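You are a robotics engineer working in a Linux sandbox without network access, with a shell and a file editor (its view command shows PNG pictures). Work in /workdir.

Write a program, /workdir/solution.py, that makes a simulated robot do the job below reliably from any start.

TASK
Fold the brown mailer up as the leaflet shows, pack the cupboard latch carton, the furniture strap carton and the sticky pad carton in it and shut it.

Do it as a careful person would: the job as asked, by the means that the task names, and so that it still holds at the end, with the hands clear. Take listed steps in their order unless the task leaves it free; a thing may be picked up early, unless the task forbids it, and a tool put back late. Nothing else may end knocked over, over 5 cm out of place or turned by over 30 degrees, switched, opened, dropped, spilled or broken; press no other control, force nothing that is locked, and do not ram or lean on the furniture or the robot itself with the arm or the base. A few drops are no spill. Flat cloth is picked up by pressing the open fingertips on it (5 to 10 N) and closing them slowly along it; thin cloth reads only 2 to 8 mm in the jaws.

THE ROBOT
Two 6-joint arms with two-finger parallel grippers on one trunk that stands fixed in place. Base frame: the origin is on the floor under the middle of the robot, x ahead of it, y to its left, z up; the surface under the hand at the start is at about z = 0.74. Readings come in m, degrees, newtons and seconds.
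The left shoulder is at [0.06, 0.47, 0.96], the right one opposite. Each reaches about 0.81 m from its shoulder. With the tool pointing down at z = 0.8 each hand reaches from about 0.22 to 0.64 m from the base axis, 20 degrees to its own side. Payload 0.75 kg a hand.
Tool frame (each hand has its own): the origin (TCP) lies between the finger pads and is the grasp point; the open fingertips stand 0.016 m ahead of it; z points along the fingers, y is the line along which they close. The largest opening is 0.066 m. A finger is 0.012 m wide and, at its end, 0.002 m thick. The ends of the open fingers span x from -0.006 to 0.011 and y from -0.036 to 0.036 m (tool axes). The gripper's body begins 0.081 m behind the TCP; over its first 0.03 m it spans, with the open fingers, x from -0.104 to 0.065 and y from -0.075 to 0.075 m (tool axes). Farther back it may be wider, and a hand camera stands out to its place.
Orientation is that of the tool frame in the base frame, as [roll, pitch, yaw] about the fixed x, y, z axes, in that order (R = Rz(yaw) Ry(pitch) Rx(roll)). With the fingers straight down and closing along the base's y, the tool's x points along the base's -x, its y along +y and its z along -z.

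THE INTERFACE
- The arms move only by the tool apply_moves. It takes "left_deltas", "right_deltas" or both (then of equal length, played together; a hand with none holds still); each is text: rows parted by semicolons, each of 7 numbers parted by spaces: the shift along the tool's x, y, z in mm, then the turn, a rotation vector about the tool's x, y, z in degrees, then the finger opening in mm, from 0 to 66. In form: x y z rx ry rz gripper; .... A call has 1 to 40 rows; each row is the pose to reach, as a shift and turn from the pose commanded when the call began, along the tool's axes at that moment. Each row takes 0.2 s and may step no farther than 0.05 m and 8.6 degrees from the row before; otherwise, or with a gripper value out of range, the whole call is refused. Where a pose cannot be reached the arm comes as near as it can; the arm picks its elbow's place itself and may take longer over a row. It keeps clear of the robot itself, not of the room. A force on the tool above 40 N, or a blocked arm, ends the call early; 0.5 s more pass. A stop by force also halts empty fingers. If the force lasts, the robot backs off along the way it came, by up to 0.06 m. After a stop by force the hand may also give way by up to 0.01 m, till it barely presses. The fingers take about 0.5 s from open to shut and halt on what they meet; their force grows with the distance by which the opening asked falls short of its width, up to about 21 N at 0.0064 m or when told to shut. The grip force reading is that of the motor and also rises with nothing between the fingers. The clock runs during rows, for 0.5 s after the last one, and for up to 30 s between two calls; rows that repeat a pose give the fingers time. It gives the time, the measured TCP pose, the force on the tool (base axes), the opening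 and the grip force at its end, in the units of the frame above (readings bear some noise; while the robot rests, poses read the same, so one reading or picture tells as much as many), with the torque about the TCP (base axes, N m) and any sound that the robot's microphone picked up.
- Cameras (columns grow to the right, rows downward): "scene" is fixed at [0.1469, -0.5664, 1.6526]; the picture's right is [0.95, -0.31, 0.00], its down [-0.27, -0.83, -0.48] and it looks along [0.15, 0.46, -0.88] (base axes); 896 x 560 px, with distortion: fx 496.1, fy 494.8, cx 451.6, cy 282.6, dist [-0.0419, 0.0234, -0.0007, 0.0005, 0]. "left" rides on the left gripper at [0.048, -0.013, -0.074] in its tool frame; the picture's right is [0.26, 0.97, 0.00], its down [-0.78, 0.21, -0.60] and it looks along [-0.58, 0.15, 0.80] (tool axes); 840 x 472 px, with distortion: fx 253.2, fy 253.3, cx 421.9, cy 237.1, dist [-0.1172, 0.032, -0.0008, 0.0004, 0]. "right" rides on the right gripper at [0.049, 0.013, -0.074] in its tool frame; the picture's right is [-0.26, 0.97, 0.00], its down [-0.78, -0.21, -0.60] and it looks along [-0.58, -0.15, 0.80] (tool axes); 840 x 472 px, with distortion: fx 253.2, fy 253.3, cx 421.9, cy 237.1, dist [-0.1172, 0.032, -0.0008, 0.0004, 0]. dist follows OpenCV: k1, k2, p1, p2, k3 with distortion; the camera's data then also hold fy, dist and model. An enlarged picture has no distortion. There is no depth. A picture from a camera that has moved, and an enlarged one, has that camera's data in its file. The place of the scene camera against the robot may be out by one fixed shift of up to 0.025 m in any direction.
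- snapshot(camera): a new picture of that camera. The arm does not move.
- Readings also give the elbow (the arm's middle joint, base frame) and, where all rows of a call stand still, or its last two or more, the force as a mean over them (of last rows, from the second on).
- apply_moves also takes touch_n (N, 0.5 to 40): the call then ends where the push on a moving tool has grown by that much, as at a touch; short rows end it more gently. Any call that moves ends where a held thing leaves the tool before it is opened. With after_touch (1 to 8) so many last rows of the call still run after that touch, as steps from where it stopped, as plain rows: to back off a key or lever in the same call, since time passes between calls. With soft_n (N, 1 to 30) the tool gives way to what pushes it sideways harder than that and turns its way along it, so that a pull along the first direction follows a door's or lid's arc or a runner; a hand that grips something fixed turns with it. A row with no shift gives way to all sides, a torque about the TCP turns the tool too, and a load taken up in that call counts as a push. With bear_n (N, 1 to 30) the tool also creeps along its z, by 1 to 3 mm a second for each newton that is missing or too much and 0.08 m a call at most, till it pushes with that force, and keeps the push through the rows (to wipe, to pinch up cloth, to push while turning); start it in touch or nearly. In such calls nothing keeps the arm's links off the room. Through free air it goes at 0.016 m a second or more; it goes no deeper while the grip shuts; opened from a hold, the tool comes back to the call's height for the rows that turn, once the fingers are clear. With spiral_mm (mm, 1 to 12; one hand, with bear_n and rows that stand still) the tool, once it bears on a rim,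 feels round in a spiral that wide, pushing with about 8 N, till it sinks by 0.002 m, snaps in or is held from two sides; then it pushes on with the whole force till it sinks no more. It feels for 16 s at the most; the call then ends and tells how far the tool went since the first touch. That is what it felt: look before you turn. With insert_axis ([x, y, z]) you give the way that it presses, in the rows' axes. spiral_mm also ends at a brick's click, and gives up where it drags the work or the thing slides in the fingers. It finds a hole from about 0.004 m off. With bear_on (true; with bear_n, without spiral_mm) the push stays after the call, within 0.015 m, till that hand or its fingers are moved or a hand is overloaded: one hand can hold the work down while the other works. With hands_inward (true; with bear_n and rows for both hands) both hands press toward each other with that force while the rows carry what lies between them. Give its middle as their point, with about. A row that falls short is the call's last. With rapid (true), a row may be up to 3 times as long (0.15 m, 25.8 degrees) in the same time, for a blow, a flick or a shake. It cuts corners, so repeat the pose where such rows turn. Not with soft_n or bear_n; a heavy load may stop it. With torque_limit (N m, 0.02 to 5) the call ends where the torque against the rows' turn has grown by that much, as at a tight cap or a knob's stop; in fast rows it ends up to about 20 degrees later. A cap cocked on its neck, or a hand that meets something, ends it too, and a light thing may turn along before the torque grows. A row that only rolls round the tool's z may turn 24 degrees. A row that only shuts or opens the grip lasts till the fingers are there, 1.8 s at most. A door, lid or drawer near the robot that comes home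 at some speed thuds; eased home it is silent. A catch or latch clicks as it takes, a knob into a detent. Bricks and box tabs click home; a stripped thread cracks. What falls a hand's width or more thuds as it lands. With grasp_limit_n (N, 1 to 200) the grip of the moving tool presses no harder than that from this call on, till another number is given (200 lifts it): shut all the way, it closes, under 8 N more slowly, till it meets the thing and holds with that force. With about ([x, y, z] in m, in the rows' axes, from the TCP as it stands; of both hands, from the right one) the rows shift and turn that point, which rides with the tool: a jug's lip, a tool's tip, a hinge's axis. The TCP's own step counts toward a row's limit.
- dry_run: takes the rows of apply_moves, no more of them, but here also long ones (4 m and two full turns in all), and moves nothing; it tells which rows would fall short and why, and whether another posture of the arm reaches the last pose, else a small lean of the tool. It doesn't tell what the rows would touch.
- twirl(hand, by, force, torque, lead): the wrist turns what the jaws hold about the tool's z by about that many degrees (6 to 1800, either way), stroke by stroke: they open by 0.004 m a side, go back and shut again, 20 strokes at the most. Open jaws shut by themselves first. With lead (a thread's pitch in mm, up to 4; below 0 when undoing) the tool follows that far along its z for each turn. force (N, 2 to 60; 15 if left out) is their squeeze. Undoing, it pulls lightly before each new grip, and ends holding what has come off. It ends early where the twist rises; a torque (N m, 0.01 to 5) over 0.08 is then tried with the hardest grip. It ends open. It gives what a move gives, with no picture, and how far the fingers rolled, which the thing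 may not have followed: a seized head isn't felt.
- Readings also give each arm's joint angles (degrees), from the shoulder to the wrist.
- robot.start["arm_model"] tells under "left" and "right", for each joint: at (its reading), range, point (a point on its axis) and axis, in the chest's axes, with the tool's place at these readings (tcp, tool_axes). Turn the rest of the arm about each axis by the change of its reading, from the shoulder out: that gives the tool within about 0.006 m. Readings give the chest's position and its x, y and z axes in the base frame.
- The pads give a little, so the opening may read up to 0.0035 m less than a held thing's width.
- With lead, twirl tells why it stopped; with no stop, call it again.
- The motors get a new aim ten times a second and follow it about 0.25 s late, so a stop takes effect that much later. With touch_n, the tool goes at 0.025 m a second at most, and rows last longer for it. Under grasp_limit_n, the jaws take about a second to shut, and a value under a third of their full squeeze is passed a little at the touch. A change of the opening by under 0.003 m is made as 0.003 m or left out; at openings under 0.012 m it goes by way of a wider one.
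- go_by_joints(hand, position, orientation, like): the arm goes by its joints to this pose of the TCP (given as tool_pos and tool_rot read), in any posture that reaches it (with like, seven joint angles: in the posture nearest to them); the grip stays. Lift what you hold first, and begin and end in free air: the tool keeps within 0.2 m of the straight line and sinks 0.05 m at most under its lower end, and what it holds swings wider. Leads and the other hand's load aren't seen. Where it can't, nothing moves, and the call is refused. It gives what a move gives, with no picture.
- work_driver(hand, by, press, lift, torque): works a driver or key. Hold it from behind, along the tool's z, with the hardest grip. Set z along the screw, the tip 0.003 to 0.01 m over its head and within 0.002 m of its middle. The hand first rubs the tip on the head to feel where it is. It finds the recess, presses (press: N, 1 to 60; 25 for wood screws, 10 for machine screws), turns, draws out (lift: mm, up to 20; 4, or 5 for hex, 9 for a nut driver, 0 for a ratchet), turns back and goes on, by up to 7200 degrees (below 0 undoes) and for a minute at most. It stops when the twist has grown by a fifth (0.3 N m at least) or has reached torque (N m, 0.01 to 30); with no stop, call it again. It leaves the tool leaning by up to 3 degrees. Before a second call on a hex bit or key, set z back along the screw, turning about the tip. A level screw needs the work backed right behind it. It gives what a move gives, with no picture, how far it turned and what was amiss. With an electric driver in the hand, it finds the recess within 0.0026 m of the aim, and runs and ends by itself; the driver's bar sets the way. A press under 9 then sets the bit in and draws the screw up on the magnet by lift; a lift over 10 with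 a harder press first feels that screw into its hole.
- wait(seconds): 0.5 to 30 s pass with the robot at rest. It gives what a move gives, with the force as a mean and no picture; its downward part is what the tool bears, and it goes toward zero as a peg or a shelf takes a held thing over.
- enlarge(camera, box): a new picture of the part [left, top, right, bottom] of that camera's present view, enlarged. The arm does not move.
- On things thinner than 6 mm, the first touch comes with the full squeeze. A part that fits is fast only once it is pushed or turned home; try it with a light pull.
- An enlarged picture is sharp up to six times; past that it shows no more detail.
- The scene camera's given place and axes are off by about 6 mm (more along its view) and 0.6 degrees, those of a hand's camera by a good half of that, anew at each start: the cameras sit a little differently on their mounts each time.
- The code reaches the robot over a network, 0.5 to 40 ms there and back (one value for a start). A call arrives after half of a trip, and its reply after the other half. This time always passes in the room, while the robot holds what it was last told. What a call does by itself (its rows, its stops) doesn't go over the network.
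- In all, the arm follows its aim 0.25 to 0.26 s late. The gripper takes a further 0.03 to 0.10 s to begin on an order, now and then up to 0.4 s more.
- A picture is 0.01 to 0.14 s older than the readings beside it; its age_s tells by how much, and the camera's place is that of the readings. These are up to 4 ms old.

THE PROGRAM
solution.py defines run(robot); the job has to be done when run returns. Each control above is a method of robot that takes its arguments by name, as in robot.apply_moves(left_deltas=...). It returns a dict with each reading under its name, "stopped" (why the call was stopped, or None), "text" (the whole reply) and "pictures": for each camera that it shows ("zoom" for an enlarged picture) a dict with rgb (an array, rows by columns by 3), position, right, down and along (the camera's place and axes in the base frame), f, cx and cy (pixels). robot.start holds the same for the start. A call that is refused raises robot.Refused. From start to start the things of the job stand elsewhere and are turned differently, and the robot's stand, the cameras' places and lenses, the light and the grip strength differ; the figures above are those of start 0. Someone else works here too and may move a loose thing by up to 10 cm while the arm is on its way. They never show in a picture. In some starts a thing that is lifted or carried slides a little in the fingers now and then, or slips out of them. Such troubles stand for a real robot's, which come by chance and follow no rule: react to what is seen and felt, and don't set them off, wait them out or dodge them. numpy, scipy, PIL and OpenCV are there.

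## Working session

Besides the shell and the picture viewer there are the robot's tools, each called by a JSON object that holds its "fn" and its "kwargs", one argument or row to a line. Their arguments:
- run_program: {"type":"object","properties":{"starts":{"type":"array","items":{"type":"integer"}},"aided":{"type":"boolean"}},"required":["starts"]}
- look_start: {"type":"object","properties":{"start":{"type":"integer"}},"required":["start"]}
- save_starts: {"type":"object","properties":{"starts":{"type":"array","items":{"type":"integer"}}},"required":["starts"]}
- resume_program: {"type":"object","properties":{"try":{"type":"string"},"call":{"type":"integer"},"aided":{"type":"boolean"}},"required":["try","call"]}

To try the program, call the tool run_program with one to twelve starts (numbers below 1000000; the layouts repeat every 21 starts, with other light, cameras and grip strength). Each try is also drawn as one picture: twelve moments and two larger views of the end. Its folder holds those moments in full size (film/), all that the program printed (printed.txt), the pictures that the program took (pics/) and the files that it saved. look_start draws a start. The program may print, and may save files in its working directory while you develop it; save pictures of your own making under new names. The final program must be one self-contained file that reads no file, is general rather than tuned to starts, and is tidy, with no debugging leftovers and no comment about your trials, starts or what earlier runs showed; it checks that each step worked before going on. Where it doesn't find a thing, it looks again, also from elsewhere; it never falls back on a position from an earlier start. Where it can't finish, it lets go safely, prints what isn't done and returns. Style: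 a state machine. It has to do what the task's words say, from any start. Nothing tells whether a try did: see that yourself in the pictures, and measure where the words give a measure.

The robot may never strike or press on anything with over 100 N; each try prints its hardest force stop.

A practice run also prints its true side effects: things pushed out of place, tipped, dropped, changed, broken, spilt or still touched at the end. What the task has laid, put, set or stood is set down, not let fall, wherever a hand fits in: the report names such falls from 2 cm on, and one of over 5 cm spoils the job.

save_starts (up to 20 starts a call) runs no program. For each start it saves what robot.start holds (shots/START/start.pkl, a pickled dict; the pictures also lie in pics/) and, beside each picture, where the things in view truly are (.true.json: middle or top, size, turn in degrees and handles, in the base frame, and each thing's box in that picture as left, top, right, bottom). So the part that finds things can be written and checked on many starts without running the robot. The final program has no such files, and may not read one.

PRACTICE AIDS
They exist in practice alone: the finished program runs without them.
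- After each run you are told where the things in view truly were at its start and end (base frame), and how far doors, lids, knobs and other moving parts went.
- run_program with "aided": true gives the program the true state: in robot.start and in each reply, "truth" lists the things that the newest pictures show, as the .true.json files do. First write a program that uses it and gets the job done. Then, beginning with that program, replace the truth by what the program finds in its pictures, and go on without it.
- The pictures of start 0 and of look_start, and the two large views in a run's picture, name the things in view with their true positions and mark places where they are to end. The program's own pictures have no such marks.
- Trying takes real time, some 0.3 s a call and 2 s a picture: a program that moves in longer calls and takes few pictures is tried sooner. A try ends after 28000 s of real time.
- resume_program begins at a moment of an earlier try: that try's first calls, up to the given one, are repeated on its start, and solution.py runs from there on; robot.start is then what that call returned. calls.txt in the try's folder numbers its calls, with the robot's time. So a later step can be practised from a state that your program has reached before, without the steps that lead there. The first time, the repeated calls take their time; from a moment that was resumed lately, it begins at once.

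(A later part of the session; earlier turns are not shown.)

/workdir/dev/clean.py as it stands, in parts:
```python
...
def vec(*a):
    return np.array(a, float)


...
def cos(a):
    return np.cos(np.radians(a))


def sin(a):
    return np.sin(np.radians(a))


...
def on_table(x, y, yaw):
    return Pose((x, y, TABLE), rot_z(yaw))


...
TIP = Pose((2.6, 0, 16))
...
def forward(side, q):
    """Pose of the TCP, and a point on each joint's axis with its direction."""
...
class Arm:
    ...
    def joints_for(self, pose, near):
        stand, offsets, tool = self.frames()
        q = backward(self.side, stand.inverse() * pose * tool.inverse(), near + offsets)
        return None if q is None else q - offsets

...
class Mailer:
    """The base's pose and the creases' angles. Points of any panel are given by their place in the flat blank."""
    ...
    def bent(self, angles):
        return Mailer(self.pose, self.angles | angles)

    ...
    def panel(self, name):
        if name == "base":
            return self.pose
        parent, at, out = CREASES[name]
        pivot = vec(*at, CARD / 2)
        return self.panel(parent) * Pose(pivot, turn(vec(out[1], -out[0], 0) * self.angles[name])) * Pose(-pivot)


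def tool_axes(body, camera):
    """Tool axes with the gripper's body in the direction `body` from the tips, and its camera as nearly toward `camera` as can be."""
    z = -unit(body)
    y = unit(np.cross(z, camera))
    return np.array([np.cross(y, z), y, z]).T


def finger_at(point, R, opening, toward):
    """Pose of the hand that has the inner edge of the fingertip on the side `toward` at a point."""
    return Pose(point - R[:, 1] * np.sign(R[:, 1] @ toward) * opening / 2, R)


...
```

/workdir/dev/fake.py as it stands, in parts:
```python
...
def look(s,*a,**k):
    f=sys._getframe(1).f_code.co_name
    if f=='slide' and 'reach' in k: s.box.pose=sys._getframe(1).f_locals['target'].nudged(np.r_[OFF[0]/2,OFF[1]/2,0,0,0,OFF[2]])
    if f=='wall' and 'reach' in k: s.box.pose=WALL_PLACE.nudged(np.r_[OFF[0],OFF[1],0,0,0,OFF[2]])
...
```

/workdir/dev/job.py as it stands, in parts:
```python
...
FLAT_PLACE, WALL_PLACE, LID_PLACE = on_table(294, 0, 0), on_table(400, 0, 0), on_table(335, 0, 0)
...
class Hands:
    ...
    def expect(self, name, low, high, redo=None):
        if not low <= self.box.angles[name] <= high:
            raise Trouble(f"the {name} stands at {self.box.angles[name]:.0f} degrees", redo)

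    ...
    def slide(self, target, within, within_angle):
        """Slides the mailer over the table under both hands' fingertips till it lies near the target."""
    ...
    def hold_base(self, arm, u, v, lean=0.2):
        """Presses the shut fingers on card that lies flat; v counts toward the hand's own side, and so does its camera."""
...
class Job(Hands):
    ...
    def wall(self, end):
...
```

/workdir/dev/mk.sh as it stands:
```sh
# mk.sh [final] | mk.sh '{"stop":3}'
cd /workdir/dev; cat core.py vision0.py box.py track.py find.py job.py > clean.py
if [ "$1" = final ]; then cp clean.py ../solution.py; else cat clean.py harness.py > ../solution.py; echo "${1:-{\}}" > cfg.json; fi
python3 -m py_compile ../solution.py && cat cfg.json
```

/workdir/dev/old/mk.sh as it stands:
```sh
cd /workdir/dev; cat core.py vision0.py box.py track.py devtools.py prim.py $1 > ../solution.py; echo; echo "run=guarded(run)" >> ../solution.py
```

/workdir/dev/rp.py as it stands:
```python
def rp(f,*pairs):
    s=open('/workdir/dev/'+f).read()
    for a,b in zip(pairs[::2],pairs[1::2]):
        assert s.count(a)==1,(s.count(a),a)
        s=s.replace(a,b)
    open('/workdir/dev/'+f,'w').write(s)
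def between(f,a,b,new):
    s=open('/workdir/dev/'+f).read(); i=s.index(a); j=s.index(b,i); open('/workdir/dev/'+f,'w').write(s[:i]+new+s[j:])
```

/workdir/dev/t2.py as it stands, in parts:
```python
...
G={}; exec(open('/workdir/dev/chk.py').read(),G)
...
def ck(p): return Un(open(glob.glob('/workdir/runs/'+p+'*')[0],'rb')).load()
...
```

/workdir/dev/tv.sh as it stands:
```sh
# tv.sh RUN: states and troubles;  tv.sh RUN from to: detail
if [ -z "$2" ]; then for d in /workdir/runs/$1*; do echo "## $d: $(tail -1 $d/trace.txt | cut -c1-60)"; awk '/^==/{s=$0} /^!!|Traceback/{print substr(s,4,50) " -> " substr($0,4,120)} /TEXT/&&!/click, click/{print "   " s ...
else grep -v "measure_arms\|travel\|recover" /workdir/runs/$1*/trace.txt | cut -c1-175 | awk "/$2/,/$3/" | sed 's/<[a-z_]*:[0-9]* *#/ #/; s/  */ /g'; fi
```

```bash
cd /workdir/dev && sed -n 450,616p job.py
```

```text
        self.work(arm, at(start, -12, 9), *[at(angle, -14, 6) for angle in (8, 20, 32, 44, 56) if angle > start], step=8)
        self.work(arm, at(45, -8, 14), at(32, 30, 14), box.pose * Pose((-3, 250 * side, 105), tool_axes((0, 0.7 * side, 1), -X)), step=15)
        box.angles[outer] = 20.0
        self.look_in_place([arm], seek={outer: 24}, loose={top: 3, inner: 6})
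        self.expect(outer, 10, 70)

    def roll_side(self, arm):
        """Stands a raised side flap up, rolls it over the ears and presses its tabs into the slots of the base."""
        box, side, base = self.box, arm.side, self.box.pose
        outer, top, inner = side_creases(arm)
        out = base.R @ Y * side

        def axes(lean, forward=0.0):
            return base.R @ rot_x(-side * lean) @ tool_axes((-forward, 0, 1), -X)

        def pusher(angle):
            panel = box.bent({outer: angle, top: 10, inner: 25}).panel(inner)
            return Way(finger_at(panel((-3, side * (183.1 - angle / 15), 0)), axes(48), 24, -out), 24)

        def fork(v, z, opening, lean, inward=0, down=0, **more):
            pose = finger_at(base((-3, side * v, z)), axes(lean, 0.4 * min(1, 1.2 - lean / 40)), opening, out)
            return Way(pose, opening, push=-inward * out - down * Z, **more)

        _, v, z = base.inverse()(box.panel(inner)((0, side * 234.8, 0))) * (1, side, 1)
        if box.angles[top] + box.angles[inner] > 70:
            self.go(arm, Way(fork(200, 100, 0, 48).pose, 24, roomy=True), fork(170, 42, 24, 48))
            self.work(arm, fork(125, 46, 24, 48), fork(105, 60, 24, 48))
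        else:
            self.go(arm, Way(fork(v + 28, z + 25, 0, 48).pose, 0, roomy=True))
            self.work(arm, fork(v + 12, z - 19, 0, 48), fork(v - 8, z - 19, 0, 48), fork(min(v - 8, 190), 55, 0, 48),
                      fork(min(v - 8, 160), 62, 0, 48), step=12)
            self.work(arm, *map(pusher, (55, 67, 79, 90)))
        self.work(arm, fork(94.8, 62, 24, 48, 6, 3, dwell=1), step=4)
        self.work(arm, fork(94.8, 56, 24, 48, 6, 8), fork(94.8, 45, 24, 48, 4, 14, dwell=1), step=3)
        box.angles.update(zip(side_creases(arm), ROLLED))
        self.work(arm, fork(95.5, 45, 36, 25), fork(97, 32, 42, 5), fork(101, 24, 46, -7), step=6)
        for _ in range(3):
            self.work(arm, fork(98, 22, 32, -7), fork(96, 22, 17, -7, dwell=1), step=1.5)
            self.work(arm, fork(90, 22, 0, -7, step=3), fork(90, 15, 0, -7, 0, 7, dwell=2), step=1, grasp_limit_n=TAB_GRIP)
            if self.motion.clicks < 2:
                self.work(arm, fork(90, 15, 0, -7, 0, 10, dwell=2), step=3, grasp_limit_n=FULL_GRIP)
            self.work(arm, Way(arm.pose, push=-4 * Z), Way(opening=20, dwell=2), fork(98, 20, 30, -7), step=4, grasp_limit_n=FULL_GRIP)
            if self.motion.clicks >= 2:
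                break
        self.work(arm, fork(104, 20, 36, 0), fork(104, 90, 36, 0))
        self.go(arm, fork(100, 100, 0, 0), fork(90, 100, 0, 48), fork(79, 82, 0, 48), step=20)
        self.work(arm, fork(79, 71, 0, 48, 0, 3), fork(79, 68, 0, 48, 0, 18, dwell=1), step=3)
        self.work(arm, Way(arm.pose, push=(0, 0, 0)), fork(85, 100, 0, 48), fork(150, 120, 0, 48))

    def fold_tuck(self, arm):
        """Pinches the tuck flap, folds it over and bends the lid back with it, clear of the opening."""
        box, side = self.box, arm.side

        def fork(lid, tuck, opening=0, back=0, force=0.0, **more):
            bent = box.bent({"lid": lid, "tuck flap": tuck})
            flap = bent.panel("tuck flap")
            pose = flap * Pose((279.3, 62 * side, CARD / 2), tool_axes((0.36, side, 0), X)) * Pose(-back * Z)
            return Way(pose, opening, push=force * unit(bent.hinge("lid")[0] - flap((279.3, 0, CARD / 2))), **more)

        lid, tuck = box.angles["lid"], box.angles["tuck flap"]
        self.go(arm, fork(lid, tuck, 40, 110, roomy=True, step=30), fork(lid, tuck, 40), step=15)
        self.pinch(arm, fork(lid, tuck), "tuck flap")
        box.angles.update({"lid": -20.0, "tuck flap": 40.0})
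        self.work(arm, *[fork(min(lid, -t / 3), t, force=t / 20) for t in (10, 20, 40, 60, 75, 90, 100, 110, 120, 130) if t > tuck])
        self.check_pinch(arm, "tuck flap")
        self.work(arm, fork(-50, 115, force=3), *[fork(a, 100) for a in (-65, -75, -85)], step=12)
        box.angles.update({"lid": -42.0, "tuck flap": 68.0})
        self.work(arm, *[fork(*pair) for pair in np.linspace((-85, 100), (-42, 68), 5)[1:]],
                  fork(-42, 68, 40, dwell=2), fork(-42, 68, 40, 110), step=12)

    def fold_wing(self, arm):
        """Swings a wing of the lid in by its edge, then pinches it flat on the lid, so that it springs back to a right angle."""
        box, side, name, lid = self.box, arm.side, f"{arm.name} lid wing", self.box.panel("lid")
        slant = np.clip(69 + box.angles["lid"], 15, 38)

        def fork(angle, opening=0, back=0, force=0.0, **more):
            wing = box.bent({name: angle}).panel(name)
            pose = wing * Pose((188, 126 * side, CARD / 2), tool_axes((sin(slant), side * cos(slant), 0), -X)) * Pose(-back * Z)
            return Way(pose, opening, push=force * wing.R[:, 2], **more)

        def at(angle, radius, opening, back=0, force=0.0, **more):
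            axes = lid.R @ tool_axes((0.27, side, 0), -X)
            point = lid((178, side * (82 + radius * cos(angle)), CARD / 2 + radius * sin(angle))) - back * axes[:, 2]
            return Way(finger_at(point, axes, opening, lid.R[:, 2]), opening, push=force * lid.R @ (0, -side * sin(angle), cos(angle)), **more)

        start = box.angles[name]
        if start < 40:
            self.go(arm, fork(start, 40, 60, roomy=True, step=30), fork(start, 40), step=15)
            self.pinch(arm, fork(start), name)
            box.angles[name] = 58.0
            self.work(arm, *[fork(a, force=0.3 + a / 60) for a in np.linspace(start, 112, 9)[1:]])
            self.work(arm, fork(90, force=1), fork(62), fork(62, 30, dwell=2), fork(62, 30, 40), step=15)
        self.go(arm, at(40, 46, 54, 50, roomy=True), at(40, 46, 54), step=20)
        self.work(arm, at(65, 44, 54), at(90, 43, 54, force=1), at(117, 40, 44, force=1.5), at(145, 36, 28, force=1.5))
        self.work(arm, at(180, 30, 0, dwell=2), step=8)
        self.work(arm, at(125, 42, 44, dwell=1), at(90, 44, 54), at(60, 50, 54, 70), step=15)
        box.angles[name] = 90.0

    def bring_lid_over(self, arm):
        """Pushes the lid from behind over the opening, so that it stays leaning forward."""
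        box, side = self.box, arm.side
        axes = box.pose.R @ tool_axes((0.2, side, 0.55), Z)

        def on(angle, behind=2, v=58, force=0.0):
            lid = box.bent({"lid": angle}).panel("lid")
            return Way(Pose(lid((212, side * v, -behind)), axes), 0, push=force * lid.R[:, 2])

        start = box.angles["lid"]
        self.go(arm, Way(Pose(box.pose((0, side * 190, 150)), axes), roomy=True), on(start, 32, 150), on(start, 32))
        box.angles["lid"] = 32.0
        self.work(arm, on(start / 2, 10, force=0.5), *[on(a, 5 if a < 10 else 2, force=1 + a / 80) for a in (0, 15, 30, 45, 60, 70, 78) if a > start], step=12)
        self.work(arm, on(60), on(45), on(30), on(22), on(22, v=170), step=12)

    def close_lid(self, arm):
        """With one finger on the lid and one on the tuck flap, leads the flap in behind the front wall and presses the lid home."""
        box, side, base = self.box, arm.side, self.box.pose

        def fork(lid, tuck, forces=(0, 0), on_lid=40, off=0, spread=False, **more):
            bent = box.bent({"lid": lid, "tuck flap": tuck})
            panels = bent.panel("lid"), bent.panel("tuck flap")
            back, front = (base.inverse()(panel((235.3 + d, 20 * side, -off))) for panel, d in zip(panels, (-on_lid, 35)))
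            front = back - 62 * vec(cos(15), 0, sin(15)) if spread else front
            axes = tool_axes(np.cross(unit(back - front), Y) + 0.35 * side * Y, side * Y)
            return Way(base * Pose((back + front) / 2, axes), min(66, np.linalg.norm(back - front)),
                       push=sum(force * panel.R[:, 2] for force, panel in zip(forces, panels)), **more)

        lid, tuck = box.angles["lid"], box.angles["tuck flap"]
        if lid < 62:
            self.go(arm, Way(fork(lid, tuck, off=25).pose.shifted(30 * Z), 66, roomy=True), fork(lid, tuck, off=25), fork(lid, tuck, off=5))
            self.work(arm, fork(lid + 4, tuck + 6, (0.5, 0.5)), step=8)
            self.work(arm, fork(43, 90, (1, 2)), fork(45, 105, (1, 3)), fork(46, 120, (1.2, 4), dwell=1), step=8)
            self.work(arm, fork(56, 120, (1.6, 4)), step=8)
            self.work(arm, fork(67, 114, (2, 3.5)), step=8)
            self.work(arm, fork(67, 104, (2, 1.5)), fork(68, 100, (2, 0), 30, spread=True), step=8)
        else:
            self.go(arm, fork(lid, 90, on_lid=25, off=50, spread=True, roomy=True))
        box.angles.update({"lid": 90.0, "tuck flap": 90.0})
        self.work(arm, fork(80, 90, (3, 0), 25, spread=True), fork(90, 90, (4, 0), 22, spread=True), step=8)
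        self.work(arm, fork(91, 90, (12, 0), 22, spread=True, dwell=1), step=8)
        self.work(arm, fork(90, 90, (0, 0), 22, spread=True), fork(90, 90, (0, 0), 22, 50, spread=True))

    # ---- cartons

    def loose_cartons(self, but=None):
        return [carton for name, carton in self.cartons.items() if name != but and name not in self.packed]

    def arm_for(self, carton):
        return self.left if carton.pose.p[1] > 0 else self.right

    def approach(self, arm, name):
        """Brings the open hand over a carton and looks at it from there, till it lies where the hand is aimed. Gives the grasp."""
        for _ in range(4):
            carton = self.cartons[name]
            for grasp in grasps(arm, carton, self.loose_cartons(name)):
                pose = carton.pose * grasp.pose
                hover = pose.shifted(50 * Z + 25 * pose.R[:, 0] * (1, 1, 0))
                ways = [Way(Pose(arm.goal.p * (1, 1, 0) + max(arm.goal.p[2], hover.p[2] + 30) * Z, arm.goal.R)),
                        Way(hover.shifted(30 * Z), 66, roomy=True), hover]
                if self.motion.reaches(arm, *ways, pose):
                    break
            else:
                raise Trouble(f"the {name} is out of reach")
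            self.go(arm, *ways, step=35)
            seen = seek_carton(self.view(arm), name)
            if seen is None or seen.misfit > 5:
                self.find_cartons([name])
                continue
```

```bash
cd /workdir/dev && cat core.py box.py; cat t2.py
```

```text
import collections
import copy
import itertools
import re

import numpy as np
import cv2
from scipy.optimize import least_squares
from scipy.spatial import cKDTree
from scipy.spatial.transform import Rotation

# Lengths are in millimetres and angles in degrees throughout.

# ---------------------------------------------------------------- geometry

X, Y, Z = np.eye(3)
TABLE = 740.0


def vec(*a):
    return np.array(a, float)


def unit(v):
    v = np.asarray(v, float)
    return v / np.linalg.norm(v, axis=-1, keepdims=True)


def cos(a):
    return np.cos(np.radians(a))


def sin(a):
    return np.sin(np.radians(a))


def atan2(y, x):
    return np.degrees(np.arctan2(y, x))


def wrap(a, period=360.0):
    return (a + period / 2) % period - period / 2


def turn(v):
    """Rotation matrix of a rotation vector."""
    return cv2.Rodrigues(np.radians(np.asarray(v, float)))[0]


def turn_vector(R):
    return np.degrees(Rotation.from_matrix(R).as_rotvec())


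def rot_x(a):
    c, s = cos(a), sin(a)
    return np.array([[1, 0, 0], [0, c, -s], [0, s, c]])


def rot_y(a):
    c, s = cos(a), sin(a)
    return np.array([[c, 0, s], [0, 1, 0], [-s, 0, c]])


def rot_z(a):
    c, s = cos(a), sin(a)
    return np.array([[c, -s, 0], [s, c, 0], [0, 0, 1]])


class Pose:
    """A rigid placement; a * b is b given in the frame a."""

    def __init__(self, p=(0, 0, 0), R=None):
        self.p = np.array(p, float)
        self.R = np.eye(3) if R is None else R

    def __mul__(self, other):
        return Pose(self.p + self.R @ other.p, self.R @ other.R)

    def __call__(self, points):
        return np.asarray(points, float) @ self.R.T + self.p

    @property
    def yaw(self):
        return atan2(self.R[1, 0], self.R[0, 0])

    def inverse(self):
        return Pose(-self.R.T @ self.p, self.R.T)

    def shifted(self, d):
        return Pose(self.p + d, self.R)

    def nudged(self, x):
        """Shifted by x[:3] and turned about its own origin by x[3:]."""
        return Pose(self.p + x[:3], turn(x[3:]) @ self.R)

    def minus(self, other):
        return np.r_[self.p - other.p, turn_vector(self.R @ other.R.T)]


def on_table(x, y, yaw):
    return Pose((x, y, TABLE), rot_z(yaw))


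def grip_axes(yaw, lean_x=0.0, lean_y=0.0):
    """Tool axes pointing down with the camera side toward `yaw`; the body leans toward +x and +y by the angles given."""
    return turn((-lean_y, lean_x, 0)) @ rot_z(yaw) @ np.diag([1.0, -1.0, -1.0])


class Trouble(Exception):
    """A step cannot go on as planned; `redo` names an earlier state whose result has not held."""

    def __init__(self, what, redo=None):
        super().__init__(what)
        self.redo = redo


# ---------------------------------------------------------------- arms

SIDE = {"left": 1, "right": -1}
UPPER_ARM, FOREARM, HAND = vec(59.55, 0, 300), 300.0, 199.8
FLANGE = np.array([[0, 0, 1.0], [0, 1, 0], [-1, 0, 0]])
TIP = Pose((2.6, 0, 16))
JOINT_LOW = vec(-170, -100, 14, -168, -100, -170)
JOINT_HIGH = vec(170, 71, 175, 168, 122, 170)
FRICTION = vec(0.16, 0.76, 0.42, 0.14, 0.2, 0.14)
SAG = vec(0, -0.85, 0, 0, 0, 0)
STIFFNESS = vec(1.3, 4.4, 4.4, 0.45, 1.8, 0.3) * 1000
CALIBRATION_SPREAD = np.r_[1, 1, 1.5, 3, 3, 4, [1.0] * 3, [0.4] * 3, [3.0] * 3, [0.5] * 3]
WORK_MIDDLE = vec(330, 0, TABLE)


def forward(side, q):
    """Pose of the TCP, and a point on each joint's axis with its direction."""
    shoulder = vec(60, 470 * side, 960)
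    waist = rot_z(-side * q[0])
    upper = waist @ rot_y(q[1])
    lower = upper @ rot_y(q[2] - 90)
    elbow = shoulder + upper @ UPPER_ARM
    wrist = elbow + lower[:, 0] * FOREARM
    rolled = lower @ rot_x(-side * q[3])
    hand = rolled @ rot_y(q[4]) @ rot_x(-side * q[5])
    points = np.array([shoulder, shoulder, elbow, wrist, wrist, wrist])
    axes = np.array([-side * Z, waist[:, 1], waist[:, 1], -side * lower[:, 0], rolled[:, 1], -side * hand[:, 0]])
    return Pose(wrist + hand[:, 0] * HAND, hand @ FLANGE), points, axes


def backward(side, pose, near):
    """Joint angles nearest to `near` that give the TCP's pose, or None."""
    w = pose.p - pose.R[:, 2] * HAND - vec(60, 470 * side, 960)
    reach, span, upper = np.hypot(w[0], w[1]), np.linalg.norm(w), np.linalg.norm(UPPER_ARM)
    if span >= upper + FOREARM:
        return None
    waist = atan2(w[1], w[0])
    rise = atan2(w[2], reach) + np.degrees(np.arccos((upper ** 2 + span ** 2 - FOREARM ** 2) / (2 * upper * span)))
    shoulder = atan2(UPPER_ARM[2], UPPER_ARM[0]) - rise
    pitch = atan2(upper * sin(rise) - w[2], reach - upper * cos(rise))
    M = (rot_z(waist) @ rot_y(pitch)).T @ pose.R @ FLANGE.T
    bend = np.degrees(np.arccos(np.clip(M[0, 0], -1, 1)))
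    roll, spin = -side * atan2(M[1, 0], -M[2, 0]), -side * atan2(M[0, 1], M[0, 2])
    arm = [-side * waist, shoulder, pitch + 90 - shoulder]
    options = [vec(*arm, near[3] + wrap(roll + flip - near[3]), sign * bend, near[5] + wrap(spin + flip - near[5]))
               for flip, sign in ((0, 1), (180, -1))]
    return min(options, key=lambda q: np.abs(q - near).sum())


class Arm:
    """One arm: its readings, its calibration and the aim last sent to it. Poses are those of the fingertips' middle."""

    def __init__(self, name, reply):
        self.name, self.side = name, SIDE[name]
        self.calibration, self.bias, self.hue = np.zeros(18), np.zeros(6), None
        self.eye = Pose((48.6, -12.9 * self.side, -74.1), unit(np.array(
            [[0.2559 * self.side, 0.9667, 0], [-0.7758, 0.2053 * self.side, -0.5966], [-0.5768, 0.1527 * self.side, 0.8025]])).T)
        self.read(reply)
        self.opening = self.width
        self.rest_at(self.joints)

    def read(self, reply):
        angles = np.delete(np.array(reply[self.name + "_joint angles"], float), 2)
        tcp = Pose(np.array(reply[self.name + "_tool_pos"]) * 1000,
                   Rotation.from_euler("xyz", reply[self.name + "_tool_rot"], degrees=True).as_matrix())
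        pose, points, axes = forward(self.side, angles)
        J = np.vstack([np.radians(np.cross(axes, pose.p - points)).T / 0.06, axes.T / 0.04])
        error = tcp.minus(pose) / np.repeat([0.06, 0.04], 3)
        self.joints = angles + np.linalg.solve(J.T @ J + np.eye(6) / 0.04 ** 2, J.T @ error)
        self.width = reply[self.name + "_gripper_width"] * 1000
        self.force = np.array(reply[self.name + "_wrist_force"], float)

    def rest_at(self, q):
        self.aim, self.wanted, self.drag = q.copy(), q.copy(), np.zeros(6)

    def frames(self, calibration=None):
        c = self.calibration if calibration is None else calibration
        stand = Pose(WORK_MIDDLE + c[12:15], turn(c[15:18])) * Pose(-WORK_MIDDLE)
        return stand, c[:6], Pose(c[6:9], turn(c[9:12])) * TIP

    def pose_at(self, q, calibration=None):
        stand, offsets, tool = self.frames(calibration)
        return stand * forward(self.side, q + offsets)[0] * tool

    def joints_for(self, pose, near):
        stand, offsets, tool = self.frames()
        q = backward(self.side, stand.inverse() * pose * tool.inverse(), near + offsets)
        return None if q is None else q - offsets

    @property
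    def pose(self):
        return self.pose_at(self.joints)

    @property
    def goal(self):
        return self.pose_at(self.wanted)

    def camera_pose(self):
        return self.pose * TIP.inverse() * self.eye

    def yielding(self, q, push):
        """How far the joints' aim has to lie beyond q for the fingertips to push with the given force."""
        pose, points, axes = forward(self.side, q)
        return np.cross(axes, (pose * TIP).p - points) @ push / STIFFNESS


class Way:
    """A waypoint; what is left out stays as it was. `push` is a force to exert there, `dwell` a number of rows to stay,
    and `roomy` lets the hand roll the long way round where its last joint needs that."""

    def __init__(self, pose=None, opening=None, push=None, step=None, dwell=0, roomy=False):
        self.pose, self.opening, self.push, self.step, self.dwell, self.roomy = pose, opening, push, step, dwell, roomy


class Motion:
    """Turns waypoints into rows, leading each joint's aim by its friction."""

    def __init__(self, robot):
        self.robot = robot
        self.arms = {name: Arm(name, robot.start) for name in SIDE}
        self.push = {name: np.zeros(3) for name in SIDE}
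        self.clicks = 0

    def take(self, reply):
        self.clicks += sum(line.count("click") for line in reply["text"].splitlines() if line.startswith("heard"))
        for arm in self.arms.values():
            arm.read(reply)

    @staticmethod
    def line(arm, pose, target, q, pace, least, roomy):
        """Joint angles along the straight way from one pose to another."""
        d, roll = target.minus(pose), 0
        if roomy:
            tilt = np.cross(pose.R[:, 2], target.R[:, 2])
            d[3:] = tilt / (np.linalg.norm(tilt) + 1e-9) * atan2(np.linalg.norm(tilt), pose.R[:, 2] @ target.R[:, 2])
            tilted = Motion.line(arm, pose, pose.nudged(d), q, pace, 0, None)[-1]
            roll = wrap(arm.joints_for(target, tilted)[5]) - tilted[5]
        count = max(int(np.ceil(max(np.linalg.norm(d[:3]) / pace, np.hypot(np.linalg.norm(d[3:]), roll) / min(7, pace)) - 1e-3)), least, 1)
        joints, checked = [q], 5 if roomy is None else 6
        for t in np.arange(1, count + 1) / count:
            q = arm.joints_for(pose.nudged(d * t) * Pose(R=rot_z(-arm.side * roll * t)), q)
            if q is None or ((q < JOINT_LOW) | (q > JOINT_HIGH))[:checked].any() or np.abs(q - joints[-1]).max() > 40:
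                raise Trouble(f"the {arm.name} arm cannot reach {np.round(target.p)}")
            joints.append(q)
        return joints[1:]

    def plan(self, arm, ways, step):
        """Rows (joints, opening, push) along the waypoints; raises Trouble where the arm cannot follow."""
        pose, q, opening, push, rows = arm.goal, arm.wanted, arm.opening, self.push[arm.name], []
        for way in ways:
            way = Way(way) if isinstance(way, Pose) else way
            target = way.pose or pose
            end_push = push if way.push is None else np.asarray(way.push, float)
            end_opening = opening if way.opening is None else way.opening
            line = self.line(arm, pose, target, q, way.step or step, int(np.ceil(np.linalg.norm(end_push - push) / 3)), way.roomy)
            rows += [(q, opening + (end_opening - opening) * t, push + (end_push - push) * t)
                     for q, t in zip(line, np.linspace(0, 1, len(line) + 1)[1:])]
            q = line[-1]
            rows += [rows[-1]] * way.dwell
            pose, opening, push = target, end_opening, end_push
        return rows

    def reaches(self, arm, *ways):
        try:
            return bool(self.plan(arm, ways, 25.0))
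        except Trouble:
            return False

    @staticmethod
    def evened(aims):
        """The rows, with more put in where one would step too far."""
        counts = []
        for arm, rows in aims.items():
            poses = [forward(arm.side, q)[0] for q in [arm.aim] + [q for q, _ in rows]]
            counts.append([int((np.linalg.norm(b.minus(a).reshape(2, 3), axis=1) / (48, 8.3)).max()) + 1 for a, b in zip(poses, poses[1:])])
        return {arm: [(a + (b - a) * (i + 1) / count, opening)
                      for (a, _), (b, opening), count in zip([(arm.aim, 0)] + rows, rows, np.max(counts, 0)) for i in range(count)]
                for arm, rows in aims.items()}

    def send(self, aims, carrying=False, **options):
        """Plays rows of (joint aim, opening) for each arm. A flap that leaves the fingers ends nothing, a load that is carried does."""
        aims = self.evened(aims)
        first, length = 0, max(map(len, aims.values()))
        while first < length:
            text = {}
            for arm, rows in aims.items():
                origin = forward(arm.side, arm.aim)[0].inverse()
                steps = [(origin * forward(arm.side, q)[0], opening) for q, opening in rows[first:first + 40]]
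                text[arm.name + "_deltas"] = "; ".join(
                    " ".join(f"{x:.3f}" for x in (*s.p, *turn_vector(s.R), np.clip(opening, 0, 66))) for s, opening in steps)
            reply = self.robot.apply_moves(**text, **options)
            self.take(reply)
            stop = reply["stopped"]
            if stop and "left the tool" in stop and not carrying:
                first += int(re.search(r"row (\d+)", stop + " row 40")[1]) - 1
                aims = {arm: aims.get(arm) or [(arm.aim, arm.opening)] * length for arm in self.arms.values()}
                for arm in aims:
                    arm.aim = arm.joints
                continue
            if stop or "short" in reply["text"]:
                for arm in self.arms.values():
                    arm.rest_at(arm.joints)
                    self.push[arm.name] = np.zeros(3)
                raise Trouble(f"a move ended early: {stop or 'a row fell short'}")
            for arm, rows in aims.items():
                arm.aim, arm.opening = rows[first:first + 40][-1]
            first += 40

    def move(self, paths, step=25.0, free=True, **options):
        """Plays the waypoints of one arm or of both together; `free` tells that they end without a load."""
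        plans = {arm: self.plan(arm, ways, step) for arm, ways in paths.items()}
        length = max(map(len, plans.values()))
        aims = {}
        for arm, rows in plans.items():
            aims[arm] = []
            for q, opening, push in rows + [rows[-1]] * (length - len(rows)):
                arm.drag = np.clip(arm.drag + (q - arm.wanted) / 0.08, -1, 1)
                arm.wanted, self.push[arm.name] = q, push
                aims[arm].append((q + SAG + arm.bias + FRICTION * arm.drag + arm.yielding(q, push), opening))
        self.send(aims, **options)
        for arm in plans:
            if free and not self.push[arm.name].any():
                arm.bias = arm.bias + 0.6 * np.clip(arm.wanted - arm.joints, -1, 1) * np.abs(arm.drag)

    def settle(self, arm, within=0.7, tries=4):
        """Brings a free arm to its goal by correcting the aim of each joint that is off."""
        for _ in range(tries):
            if np.linalg.norm(arm.pose.p - arm.goal.p) < within:
                return
            error = arm.wanted - arm.joints
            off = np.abs(error) > vec(0.04, 0.04, 0.05, 0.12, 0.08, 0.3)
            arm.drag = np.where(off, np.sign(error), arm.drag)
            self.send({arm: [(np.where(off, arm.wanted + SAG + arm.bias + 0.9 * FRICTION * arm.drag, arm.aim), arm.opening)]})
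            arm.bias = arm.bias + 0.8 * off * np.clip(arm.wanted - arm.joints, -1, 1)

    def swing(self, arm, pose=None, near=None):
        """Goes to a pose in free air by the joints, which also makes the arm's aim known exactly."""
        pose = pose or arm.goal
        q = arm.joints_for(pose, arm.wanted if near is None else near)
        if q is None:
            raise Trouble(f"the {arm.name} arm cannot reach {np.round(pose.p)}")
        tcp = forward(arm.side, q)[0]
        self.take(self.robot.go_by_joints(
            hand=arm.name, position=(tcp.p / 1000).tolist(),
            orientation=Rotation.from_matrix(tcp.R).as_euler("xyz", degrees=True).tolist(), like=np.insert(q, 2, 0).tolist()))
        arm.rest_at(arm.joints)
        arm.aim = q
        self.push[arm.name] = np.zeros(3)


# ---------------------------------------------------------------- the mailer

# Each flap: the panel that it hangs on, a point of its crease and the way it points in the flat blank.
CREASES = {"front wall": ("base", (-56.5, 0), (-1, 0)), "back wall": ("base", (56.6, 0), (1, 0)),
           "lid": ("back wall", (125.8, 0), (1, 0)), "tuck flap": ("lid", (235.3, 0), (1, 0))}
for _side, _s in SIDE.items():
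    CREASES.update({f"{_side} front ear": ("front wall", (0, 90 * _s), (0, _s)),
                    f"{_side} back ear": ("back wall", (0, 90 * _s), (0, _s)),
                    f"{_side} outer wall": ("base", (0, 93.4 * _s), (0, _s)),
                    f"{_side} wall top": (f"{_side} outer wall", (0, 162.3 * _s), (0, _s)),
                    f"{_side} inner wall": (f"{_side} wall top", (0, 169.1 * _s), (0, _s)),
                    f"{_side} lid wing": ("lid", (0, 82 * _s), (0, _s))})


class Mailer:
    """The base's pose and the creases' angles. Points of any panel are given by their place in the flat blank."""

    def __init__(self, pose, angles=None):
        self.pose, self.angles = pose, dict.fromkeys(CREASES, 0.0) | (angles or {})

    def bent(self, angles):
        return Mailer(self.pose, self.angles | angles)

    def hinge(self, name):
        """A point on a crease, and the axis about which its flap rises."""
        parent, at, out = CREASES[name]
        pose = self.panel(parent)
        return pose(vec(*at, CARD / 2)), pose.R @ (out[1], -out[0], 0)

    def panel(self, name):
        if name == "base":
            return self.pose
        parent, at, out = CREASES[name]
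        pivot = vec(*at, CARD / 2)
        return self.panel(parent) * Pose(pivot, turn(vec(out[1], -out[0], 0) * self.angles[name])) * Pose(-pivot)


def tool_axes(body, camera):
    """Tool axes with the gripper's body in the direction `body` from the tips, and its camera as nearly toward `camera` as can be."""
    z = -unit(body)
    y = unit(np.cross(z, camera))
    return np.array([np.cross(y, z), y, z]).T


def finger_at(point, R, opening, toward):
    """Pose of the hand that has the inner edge of the fingertip on the side `toward` at a point."""
    return Pose(point - R[:, 1] * np.sign(R[:, 1] @ toward) * opening / 2, R)


def _panels():
    halves = {"front ear": [(-59.6, 90), (-123.1, 90), (-121.7, 116), (-107.9, 141.5), (-63, 141.5), (-59.6, 138)],
              "back ear": [(59.6, 90), (59.6, 138), (63, 141.5), (107.9, 141.5), (121.7, 116), (123.1, 90)],
              "outer wall": [(-57.9, 93.4), (-57.9, 162.3), (57.9, 162.3), (57.9, 93.4)],
              "wall top": [(-57.9, 162.3), (-53.6, 169.1), (53.6, 169.1), (57.9, 162.3)],
              "inner wall": [(-53.6, 169.1), (-51, 234.8), (51, 234.8), (53.6, 169.1)],
              "lid wing": [(128.5, 82), (129, 90), (132.5, 100), (146, 119), (160, 131.5), (174, 141), (207.3, 141), (228, 82)]}
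    panels = {f"{side} {name}": (np.array(corners, float) * (1, s))[::s] for name, corners in halves.items() for side, s in SIDE.items()}
    for name, half in {"base": [(-56.5, 93.4), (56.6, 93.4)], "front wall": [(-125.4, 90), (-56.5, 90)], "back wall": [(56.6, 90), (125.8, 90)],
                       "lid": [(125.8, 82), (235.3, 82)], "tuck flap": [(235.3, 77), (278, 77), (288, 74), (295, 67), (297.5, 57)]}.items():
        panels[name] = np.vstack([half, (np.array(half) * (1, -1))[::-1]])
    return panels


PANELS = _panels()
import pickle,glob,sys,os
src=''.join(open('/workdir/dev/%s.py'%f).read() for f in 'core vision0 box track find job'.split()); exec(src)
G={}; exec(open('/workdir/dev/chk.py').read(),G)
np.set_printoptions(precision=1,suppress=True)
class Un(pickle.Unpickler):
    def persistent_load(s,k): return None if k=='robot' else globals()[k]
def ck(p): return Un(open(glob.glob('/workdir/runs/'+p+'*')[0],'rb')).load()
if __name__=='__main__':
    d=ck('067_start37/ck06_224'); A=d['motion'].arms['right']; print(A.calibration)
    box=Mailer(on_table(388.8,-3.3,-4),d['box'].angles|{'front wall':73,'right front ear':-7}); wall=box.panel('front wall'); side=-1; sign=-1
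    for back in (70,60,35,0):
        axes=wall.R@tool_axes((sign*sin(43),side*cos(43),0),-X); point=wall((sign*74.5,side*128,-22.3))-back*axes[:,2]; P=Pose(point,axes)
        q=A.joints_for(P,vec(40,0,100,0,70,0)); R=forward(-1,q)[0]*TIP
        for tag,p in (('true',P),('read',R)):
            parts=G['parts'](p,0); out=[]
            for k,v in parts.items():
                dd=np.hypot(np.maximum(v[:,0]-170,0),np.maximum(v[:,2]-833,0)); out.append('%s %.0f'%(k,dd.min()))
            print(back,tag,box.pose.inverse()(p.p),out,q)
```

```bash
cd /workdir/dev && cat > e.py <<'EOF'
from rp import *
rp('job.py',
'''        wall = self.box.panel(f"{end} wall")

        def at(y, z, opening, late=0.0, back=0, **more):
            rise, height = (33 - 10 * late, 18 + 20 * late) if end == "back" else (43, 18)
            axes = wall.R @ tool_axes((sign * sin(rise), side * cos(rise), 0), -X)
''','''        wall, upright = (box.panel(f"{end} wall") for box in (self.box, self.box.bent({"front wall": 94})))

        def at(y, z, opening, late=0.0, back=0, **more):
            rise, height = (33 - 10 * late, 18 + 20 * late) if end == "back" else (43, 18)
            axes = (upright if y > 35 else wall).R @ tool_axes((sign * sin(rise), side * cos(rise), 0), -X)
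''',
'''self.expect("lid", 87, 96)''','''self.expect("lid", 84, 97)''')
EOF
python3 e.py
cat > t3.py <<'EOF'
from t2 import *
d=ck('067_start37/ck06_224'); A=d['motion'].arms['right']
for x,th,wa in ((388.8,-4,73),(378,-5,69)):
  box=Mailer(on_table(x,-3.3,th),d['box'].angles|{'front wall':wa,'right front ear':-7}); wall=box.panel('front wall'); side=-1; sign=-1
  up=box.bent({'front wall':94}).panel('front wall')
  print(x,th,wa)
  for y,z,o,back in ((38,-22,0,70),(38,-22,0,35),(38,-22,0,0),(38,8,0,0),(30,22,0,0),(13,34,44,0),(0,37,46,0),(-25,1.4,0,0),(0,37,46,45),(0,37,46,90)):
        axes=(up if y>35 else wall).R@tool_axes((sign*sin(43),side*cos(43),0),-X); point=wall((sign*74.5,side*(90+y),z))-back*axes[:,2]; P=finger_at(point,axes,o,wall.R[:,2])
        q=A.joints_for(P,vec(40,0,100,0,70,0)); R=forward(-1,q)[0]*TIP
        out=[]
        for tag,p in (('true',P),('read',R)):
            parts=G['parts'](p,o)
            out.append(min((round(float(np.hypot(np.maximum(v[:,0]-170,0),np.maximum(v[:,2]-833,0)).min())),k) for k,v in parts.items()))
        print('  ',(y,z,o,back),out,q)
EOF
python3 t3.py; for s in 3 9 21 23 26 37; do grep -h "STATE\|state" /workdir/runs/067_start$s/trace.txt | head -0; done; sh tv.sh 067_start9 | head -30
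```

```text
388.8 -4 73
   (38, -22, 0, 70) [(50, 'rail'), (37, 'rail')] [ 31.5  20.1 138.4  93.2  39.   36.8]
   (38, -22, 0, 35) [(49, 'rail'), (35, 'rail')] [ 36.   26.3 134.9 101.1  38.1  32. ]
   (38, -22, 0, 0) [(49, 'rail'), (34, 'rail')] [ 40.   32.3 130.8 107.6  37.5  28.6]
   (38, 8, 0, 0) [(77, 'rail'), (64, 'rail')] [ 36.6  32.1 126.4  98.4  37.2  36.2]
   (30, 22, 0, 0) [(66, 'rail'), (51, 'rail')] [ 42.5  30.7 131.5 133.1  33.8  -5.4]
   (13, 34, 44, 0) [(58, 'rail'), (42, 'rail')] [ 46.1  31.7 130.1 137.4  32.8  -6.5]
   (0, 37, 46, 0) [(61, 'rail'), (45, 'rail')] [ 47.4  32.3 127.8 137.6  31.2  -5.2]
   (-25, 1.4, 0, 0) [(51, 'rail'), (34, 'rail')] [ 51.9  33.9 124.9 142.7  29.3  -6.2]
   (0, 37, 46, 45) [(53, 'rail'), (38, 'rail')] [ 44.5  24.1 135.3 132.8  31.3  -2.8]
   (0, 37, 46, 90) [(50, 'rail'), (37, 'rail')] [ 40.9  15.  141.9 125.2  30.6   2.3]
378 -5 69
   (38, -22, 0, 70) [(34, 'rail'), (20, 'rail')] [ 33.7  19.3 141.3  99.   38.3  33.1]
   (38, -22, 0, 35) [(33, 'rail'), (19, 'rail')] [ 38.3  25.8 137.6 107.2  37.8  28.2]
   (38, -22, 0, 0) [(34, 'rail'), (19, 'rail')] [ 42.3  32.  133.1 113.6  37.6  25. ]
   (38, 8, 0, 0) [(62, 'rail'), (48, 'rail')] [ 38.6  31.1 129.3 103.9  36.7  32.7]
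   (30, 22, 0, 0) [(47, 'rail'), (30, 'rail')] [ 46.6  30.1 135.1 146.5  36.1 -16.9]
   (13, 34, 44, 0) [(39, 'rail'), (22, 'rail')] [ 50.2  31.3 133.4 150.8  35.2 -17.9]
   (0, 37, 46, 0) [(42, 'rail'), (25, 'rail')] [ 51.4  31.9 131.  151.3  33.3 -17.1]
   (-25, 1.4, 0, 0) [(32, 'rail'), (15, 'rail')] [ 55.8  33.7 127.6 156.7  31.4 -18.5]
   (0, 37, 46, 45) [(31, 'rail'), (15, 'rail')] [ 49.2  23.5 139.  148.2  33.3 -15.8]
   (0, 37, 46, 90) [(27, 'rail'), (13, 'rail')] [ 46.4  14.1 146.2 142.7  31.8 -12.5]
## /workdir/runs/067_start9: == end t898 real989
   fold the right side  c stopped in row 8 (right hand): the held thing left the tool; the commanded pose is now the measured one
```

```bash
cd /workdir/dev && cat tv.sh; grep -n "left side" /workdir/runs/067_start3/trace.txt | head -20; grep -n "roll_side\|trouble\|Trouble\|^==" /workdir/runs/067_start3/trace.txt | awk -F: '$1>0' | sed -n 1,400p | grep -n "" | tail -75 | cut -c1-190
```

```text
# tv.sh RUN: states and troubles;  tv.sh RUN from to: detail
if [ -z "$2" ]; then for d in /workdir/runs/$1*; do echo "## $d: $(tail -1 $d/trace.txt | cut -c1-60)"; awk '/^==/{s=$0} /^!!|Traceback/{print substr(s,4,50) " -> " substr($0,4,120)} /TEXT/&&!/click, click/{print "   " substr(s,4,22) substr($0,9,130)}' $d/trace.txt; done
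else grep -v "measure_arms\|travel\|recover" /workdir/runs/$1*/trace.txt | cut -c1-175 | awk "/$2/,/$3/" | sed 's/<[a-z_]*:[0-9]* *#/ #/; s/  */ /g'; fi
282:== fold the left side  ck08_325.pkl t527 real571
336:!!  the tabs of the left side have not clicked
342:== fold the left side  ck08_394.pkl t641 real719
363:== fold the left side  ck08_417.pkl t679 real761
1:1:== find the mailer  ck00_0.pkl t0 real0
2:20:== clear the table  ck01_28.pkl t36 real27
3:85:== measure the arms  ck02_87.pkl t127 real103
4:105:== fold the back wall  ck03_115.pkl t165 real134
5:147:== fold the front wall  ck04_164.pkl t237 real233
6:185:== fold the left ears  ck05_210.pkl t310 real322
7:207:== fold the right ears  ck06_235.pkl t361 real384
8:230:== fold the right side  ck07_261.pkl t414 real447
9:262:  roll_side:22<side:17           #306 r tip [  -3.1 -255.8   74.8] err [-0.1 -3.2 -0. ] F [2 1 2] w0.0
10:263:  roll_side:23<side:17           #307 r tip [  -2.8 -162.3   63. ] err [ 0.2 -2.3  1. ] F [-3 -4  1] w0.0
11:264:  roll_side:25<side:17           #308 r tip [ -2.6 -98.4  74.8] err [ 0.4 -1.6 -0.6] F [-3 -3  2] w24.0
12:265:  roll_side:26<side:17           #309 r tip [ -2.8 -86.   71.5] err [0.2 0.7 0.6] F [-2 -8  5] w24.0
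13:266:  roll_side:27<side:17           #310 r tip [ -6.8 -83.6  52.1] err [-3.8  3.2 -1.8] F [ 1  0 16] w25.7
14:267:  roll_side:29<side:17           #311 r tip [ -8.5 -77.5  19.6] err [-5.5  0.7 -1.6] F [-2 -4  3] w46.2
15:270:  roll_side:31<side:17           #314 r tip [ -3.7 -85.5  25.9] err [-0.7  2.1  4.9] F [ 3  7 -2] w17.3
16:272:  roll_side:32<side:17           #315 r tip [ -4.6 -86.8  18.1] err [-1.6  3.2  3.1] F [0 1 8] w9.7
17:273:  roll_side:35<side:17           #316 r tip [ -4.4 -81.3  23. ] err [-1.4  1.8  4.8] F [-2 -4  2] w30.2
18:274:  roll_side:38<side:17           #317 r tip [ -4.7 -84.2  95.4] err [-1.7  1.8  5.4] F [-1 -1 -3] w36.2
19:275:  roll_side:39<side:17           #318 r tip [ -3.7 -76.1  89.8] err [-0.7  2.9  7.8] F [-2 -4  2] w0.0
20:276:  roll_side:40<side:17           #319 r tip [ -3.3 -76.9  68.9] err [-0.3  2.1  0.9] F [-2  1 21] w0.0
21:277:  roll_side:41<side:17           #320 r tip [  -1.8 -148.5  122.8] err [1.2 1.5 2.8] F [ 5  3 -3] w0.0
22:282:== fold the left side  ck08_325.pkl t527 real571
23:308:  roll_side:22<side:17           #359 l tip [ -5.  257.8  70.1] err [-2.   2.2 -0.2] F [1 0 2] w0.0
24:309:  roll_side:23<side:17           #360 l tip [  0.1 161.1  65.9] err [3.1 1.1 3.9] F [-3  2  1] w0.0
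25:310:  roll_side:25<side:17           #361 l tip [ 0.2 97.6 76. ] err [3.2 0.8 0.6] F [-4  4  3] w24.0
26:311:  roll_side:26<side:17           #362 l tip [ 0.3 86.2 72.1] err [ 3.3 -0.6  1.2] F [-2  7  5] w24.3
27:312:  roll_side:27<side:17           #363 l tip [-3.  85.9 53. ] err [-0.  -0.9 -0.9] F [-3  7 19] w23.5
28:313:  roll_side:29<side:17           #364 l tip [-1.2 73.  26.1] err [ 1.8 -5.1  4.9] F [-2  4  3] w46.7
29:315:  roll_side:31<side:17           #366 l tip [ 0.8 87.  24.3] err [ 3.8 -0.5  3.4] F [ 0 -1 -2] w18.1
30:316:  roll_side:32<side:17           #367 l tip [-1.5 87.6 17. ] err [ 1.5 -2.4  2. ] F [ 1 -1  8] w15.9
31:317:  roll_side:34<side:17           #368 l tip [-0.8 89.7 15.8] err [ 2.2 -0.3  0.8] F [ 1  0 12] w9.5
32:318:  roll_side:35<side:17           #369 l tip [-0.2 82.3 22. ] err [ 2.8 -0.8  3.9] F [-4  6  1] w30.0
33:320:  roll_side:31<side:17           #371 l tip [ 1.2 86.9 22.5] err [ 4.2 -0.7  1.5] F [ 3 -4 -4] w16.2
34:321:  roll_side:32<side:17           #372 l tip [-0.2 88.3 16.3] err [ 2.8 -1.7  1.3] F [ 1 -3  7] w13.8
35:322:  roll_side:34<side:17           #373 l tip [ 0.  89.8 15.8] err [ 3.  -0.2  0.8] F [-1  6 13] w9.2
36:323:  roll_side:35<side:17           #374 l tip [-0.4 82.  22.5] err [ 2.6 -1.1  4.3] F [-4  5  2] w29.7
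37:325:  roll_side:31<side:17           #376 l tip [ 0.6 87.5 22.3] err [ 3.6 -0.1  1.3] F [ 4 -7 -4] w16.2
38:326:  roll_side:32<side:17           #377 l tip [-1.2 88.6 14.8] err [ 1.8 -1.4 -0.2] F [ 1 -3  6] w13.8
39:327:  roll_side:34<side:17           #378 l tip [-1.1 89.8 13.7] err [ 1.9 -0.2 -1.3] F [-1  2 12] w9.5
40:328:  roll_side:35<side:17           #379 l tip [-0.9 81.4 20.2] err [ 2.1 -1.7  2.1] F [-3  5  1] w30.2
41:329:  roll_side:38<side:17           #380 l tip [ 1.  86.4 93.9] err [4.  0.4 3.9] F [ 1 -1 -3] w36.2
42:330:  roll_side:39<side:17           #381 l tip [-2.9 78.  84.2] err [ 0.1 -1.   2.2] F [-2  4  2] w0.0
43:331:  roll_side:40<side:17           #382 l tip [-2.8 78.1 70.6] err [ 0.2 -0.9  2.6] F [-3  3 28] w0.0
44:332:  roll_side:41<side:17           #383 l tip [ -1.  152.5 118.2] err [ 2.   2.5 -1.8] F [ 5 -2 -2] w0.0
45:342:== fold the left side  ck08_394.pkl t641 real719
46:352:  roll_side:19<side:17           #407 l tip [ -5.7 165.4  42.9] err [-2.7  3.4 -8. ] F [-3  1  2] w24.0
47:353:  roll_side:20<side:17           #408 l tip [ -2.4 100.3  63.9] err [ 0.6  3.3 -5. ] F [ 1  1 -3] w24.0
48:354:  roll_side:26<side:17           #409 l tip [ 2.2 96.2 65.2] err [ 5.2  9.4 -5.7] F [-5 12  4] w23.2
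49:356:  roll_side:27<side:17           #410 l tip [ 4.4 94.9 62. ] err [0. 0. 0.] F [-1  3  6] w24.3
50:363:== fold the left side  ck08_417.pkl t679 real761
51:373:  roll_side:19<side:17           #430 l tip [ -5.8 161.8  47.8] err [-2.8 -0.2 -3.2] F [-3  1  2] w24.3
52:374:  roll_side:20<side:17           #431 l tip [-2.2 99.5 65.8] err [ 0.8  2.5 -3.1] F [ 0  0 -4] w24.3
53:375:  roll_side:26<side:17           #432 l tip [-11.2  83.1  66.2] err [-8.2 -3.7 -4.7] F [-3  4  3] w24.3
54:376:  roll_side:27<side:17           #433 l tip [-12.1  83.3  49.3] err [-9.1 -3.4 -4.6] F [-5  7 18] w25.9
55:377:  roll_side:29<side:17           #434 l tip [-2.8 77.1 19.8] err [ 0.2 -1.1 -1.4] F [-3  4  3] w46.7
56:378:  roll_side:31<side:17           #435 l tip [-3.  89.7 17.9] err [ 0.   2.2 -3. ] F [ 4 -7 -3] w17.3
57:380:  roll_side:32<side:17           #436 l tip [-5.8 88.5 11.2] err [-2.8 -1.5 -3.8] F [ 2 -4  7] w10.0
58:381:  roll_side:35<side:17           #437 l tip [-4.7 84.  14.4] err [-1.7  0.9 -3.8] F [-3  4  1] w30.2
59:382:  roll_side:38<side:17           #438 l tip [-2.1 89.1 87.2] err [ 0.9  3.1 -2.8] F [ 0  0 -3] w36.2
60:383:  roll_side:39<side:17           #439 l tip [-5.5 80.  79. ] err [-2.5  1.  -3. ] F [-3  3  3] w0.0
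61:384:  roll_side:40<side:17           #440 l tip [-4.2 77.3 68.7] err [-1.2 -1.7  0.7] F [ 0  0 24] w0.0
62:385:  roll_side:41<side:17           #441 l tip [ -1.6 150.7 119.3] err [ 1.4  0.7 -0.7] F [ 5 -3 -3] w0.0
63:390:== fold the tuck flap  ck09_446.pkl t736 real831
64:409:== fold the left wing  ck10_468.pkl t785 real895
65:430:== fold the right wing  ck11_491.pkl t831 real956
66:451:== pack the cupboard latch carton  ck12_514.pkl t878 real1016
67:468:== pack the furniture strap carton  ck13_537.pkl t913 real1042
68:485:== pack the sticky pad carton  ck14_562.pkl t948 real1069
69:502:== shut the lid  ck15_585.pkl t980 real1094
70:528:== end t1053 real1177
```

```bash
cd /workdir/dev && cat > e.py <<'EOF'
from rp import *
rp('job.py',
'''        self.look()
        self.slide(WALL_PLACE, 24, 5)
        self.hold_base(holder, -17, 40)
''','''        self.look()
        self.slide(WALL_PLACE, *((12, 4) if self.failures else (20, 5)))
        self.hold_base(holder, -17, 40)
''')
EOF
python3 e.py; for l in 5 13 16; do W="fold_ear" python3 fake.py $l 6 2>&1 | tail -8 | cut -c1-200; done; sh mk.sh '{"tries":3}'
```

```text
== fold the front wall
== fold the left ears
  ! fold_ear:15<ears:8 l rail/lfe=6
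  ! fold_ear:16<ears:8 l rail/lfe=4
  ! fold_ear:17<ears:8 l rail/lfe=7
  ! fold_ear:14<ears:8 l dummy/llw=2
  ! fold_ear:15<ears:8 l dummy/llw=2
  ! fold_ear:16<ears:8 l rail/lbe=6 dummy/llw=2
== fold the front wall
== fold the left ears
  ! fold_ear:15<ears:8 l rail/lfe=6
  ! fold_ear:16<ears:8 l rail/lfe=4
  ! fold_ear:17<ears:8 l rail/lfe=7
  ! fold_ear:14<ears:8 l dummy/llw=2
  ! fold_ear:15<ears:8 l dummy/llw=2
  ! fold_ear:16<ears:8 l rail/lbe=6 dummy/llw=2
== fold the front wall
== fold the left ears
  ! fold_ear:15<ears:8 l rail/lfe=6
  ! fold_ear:16<ears:8 l rail/lfe=4
  ! fold_ear:17<ears:8 l rail/lfe=7
  ! fold_ear:14<ears:8 l dummy/llw=2
  ! fold_ear:15<ears:8 l dummy/llw=2
  ! fold_ear:16<ears:8 l rail/lbe=6 dummy/llw=2
{"tries":3}
```

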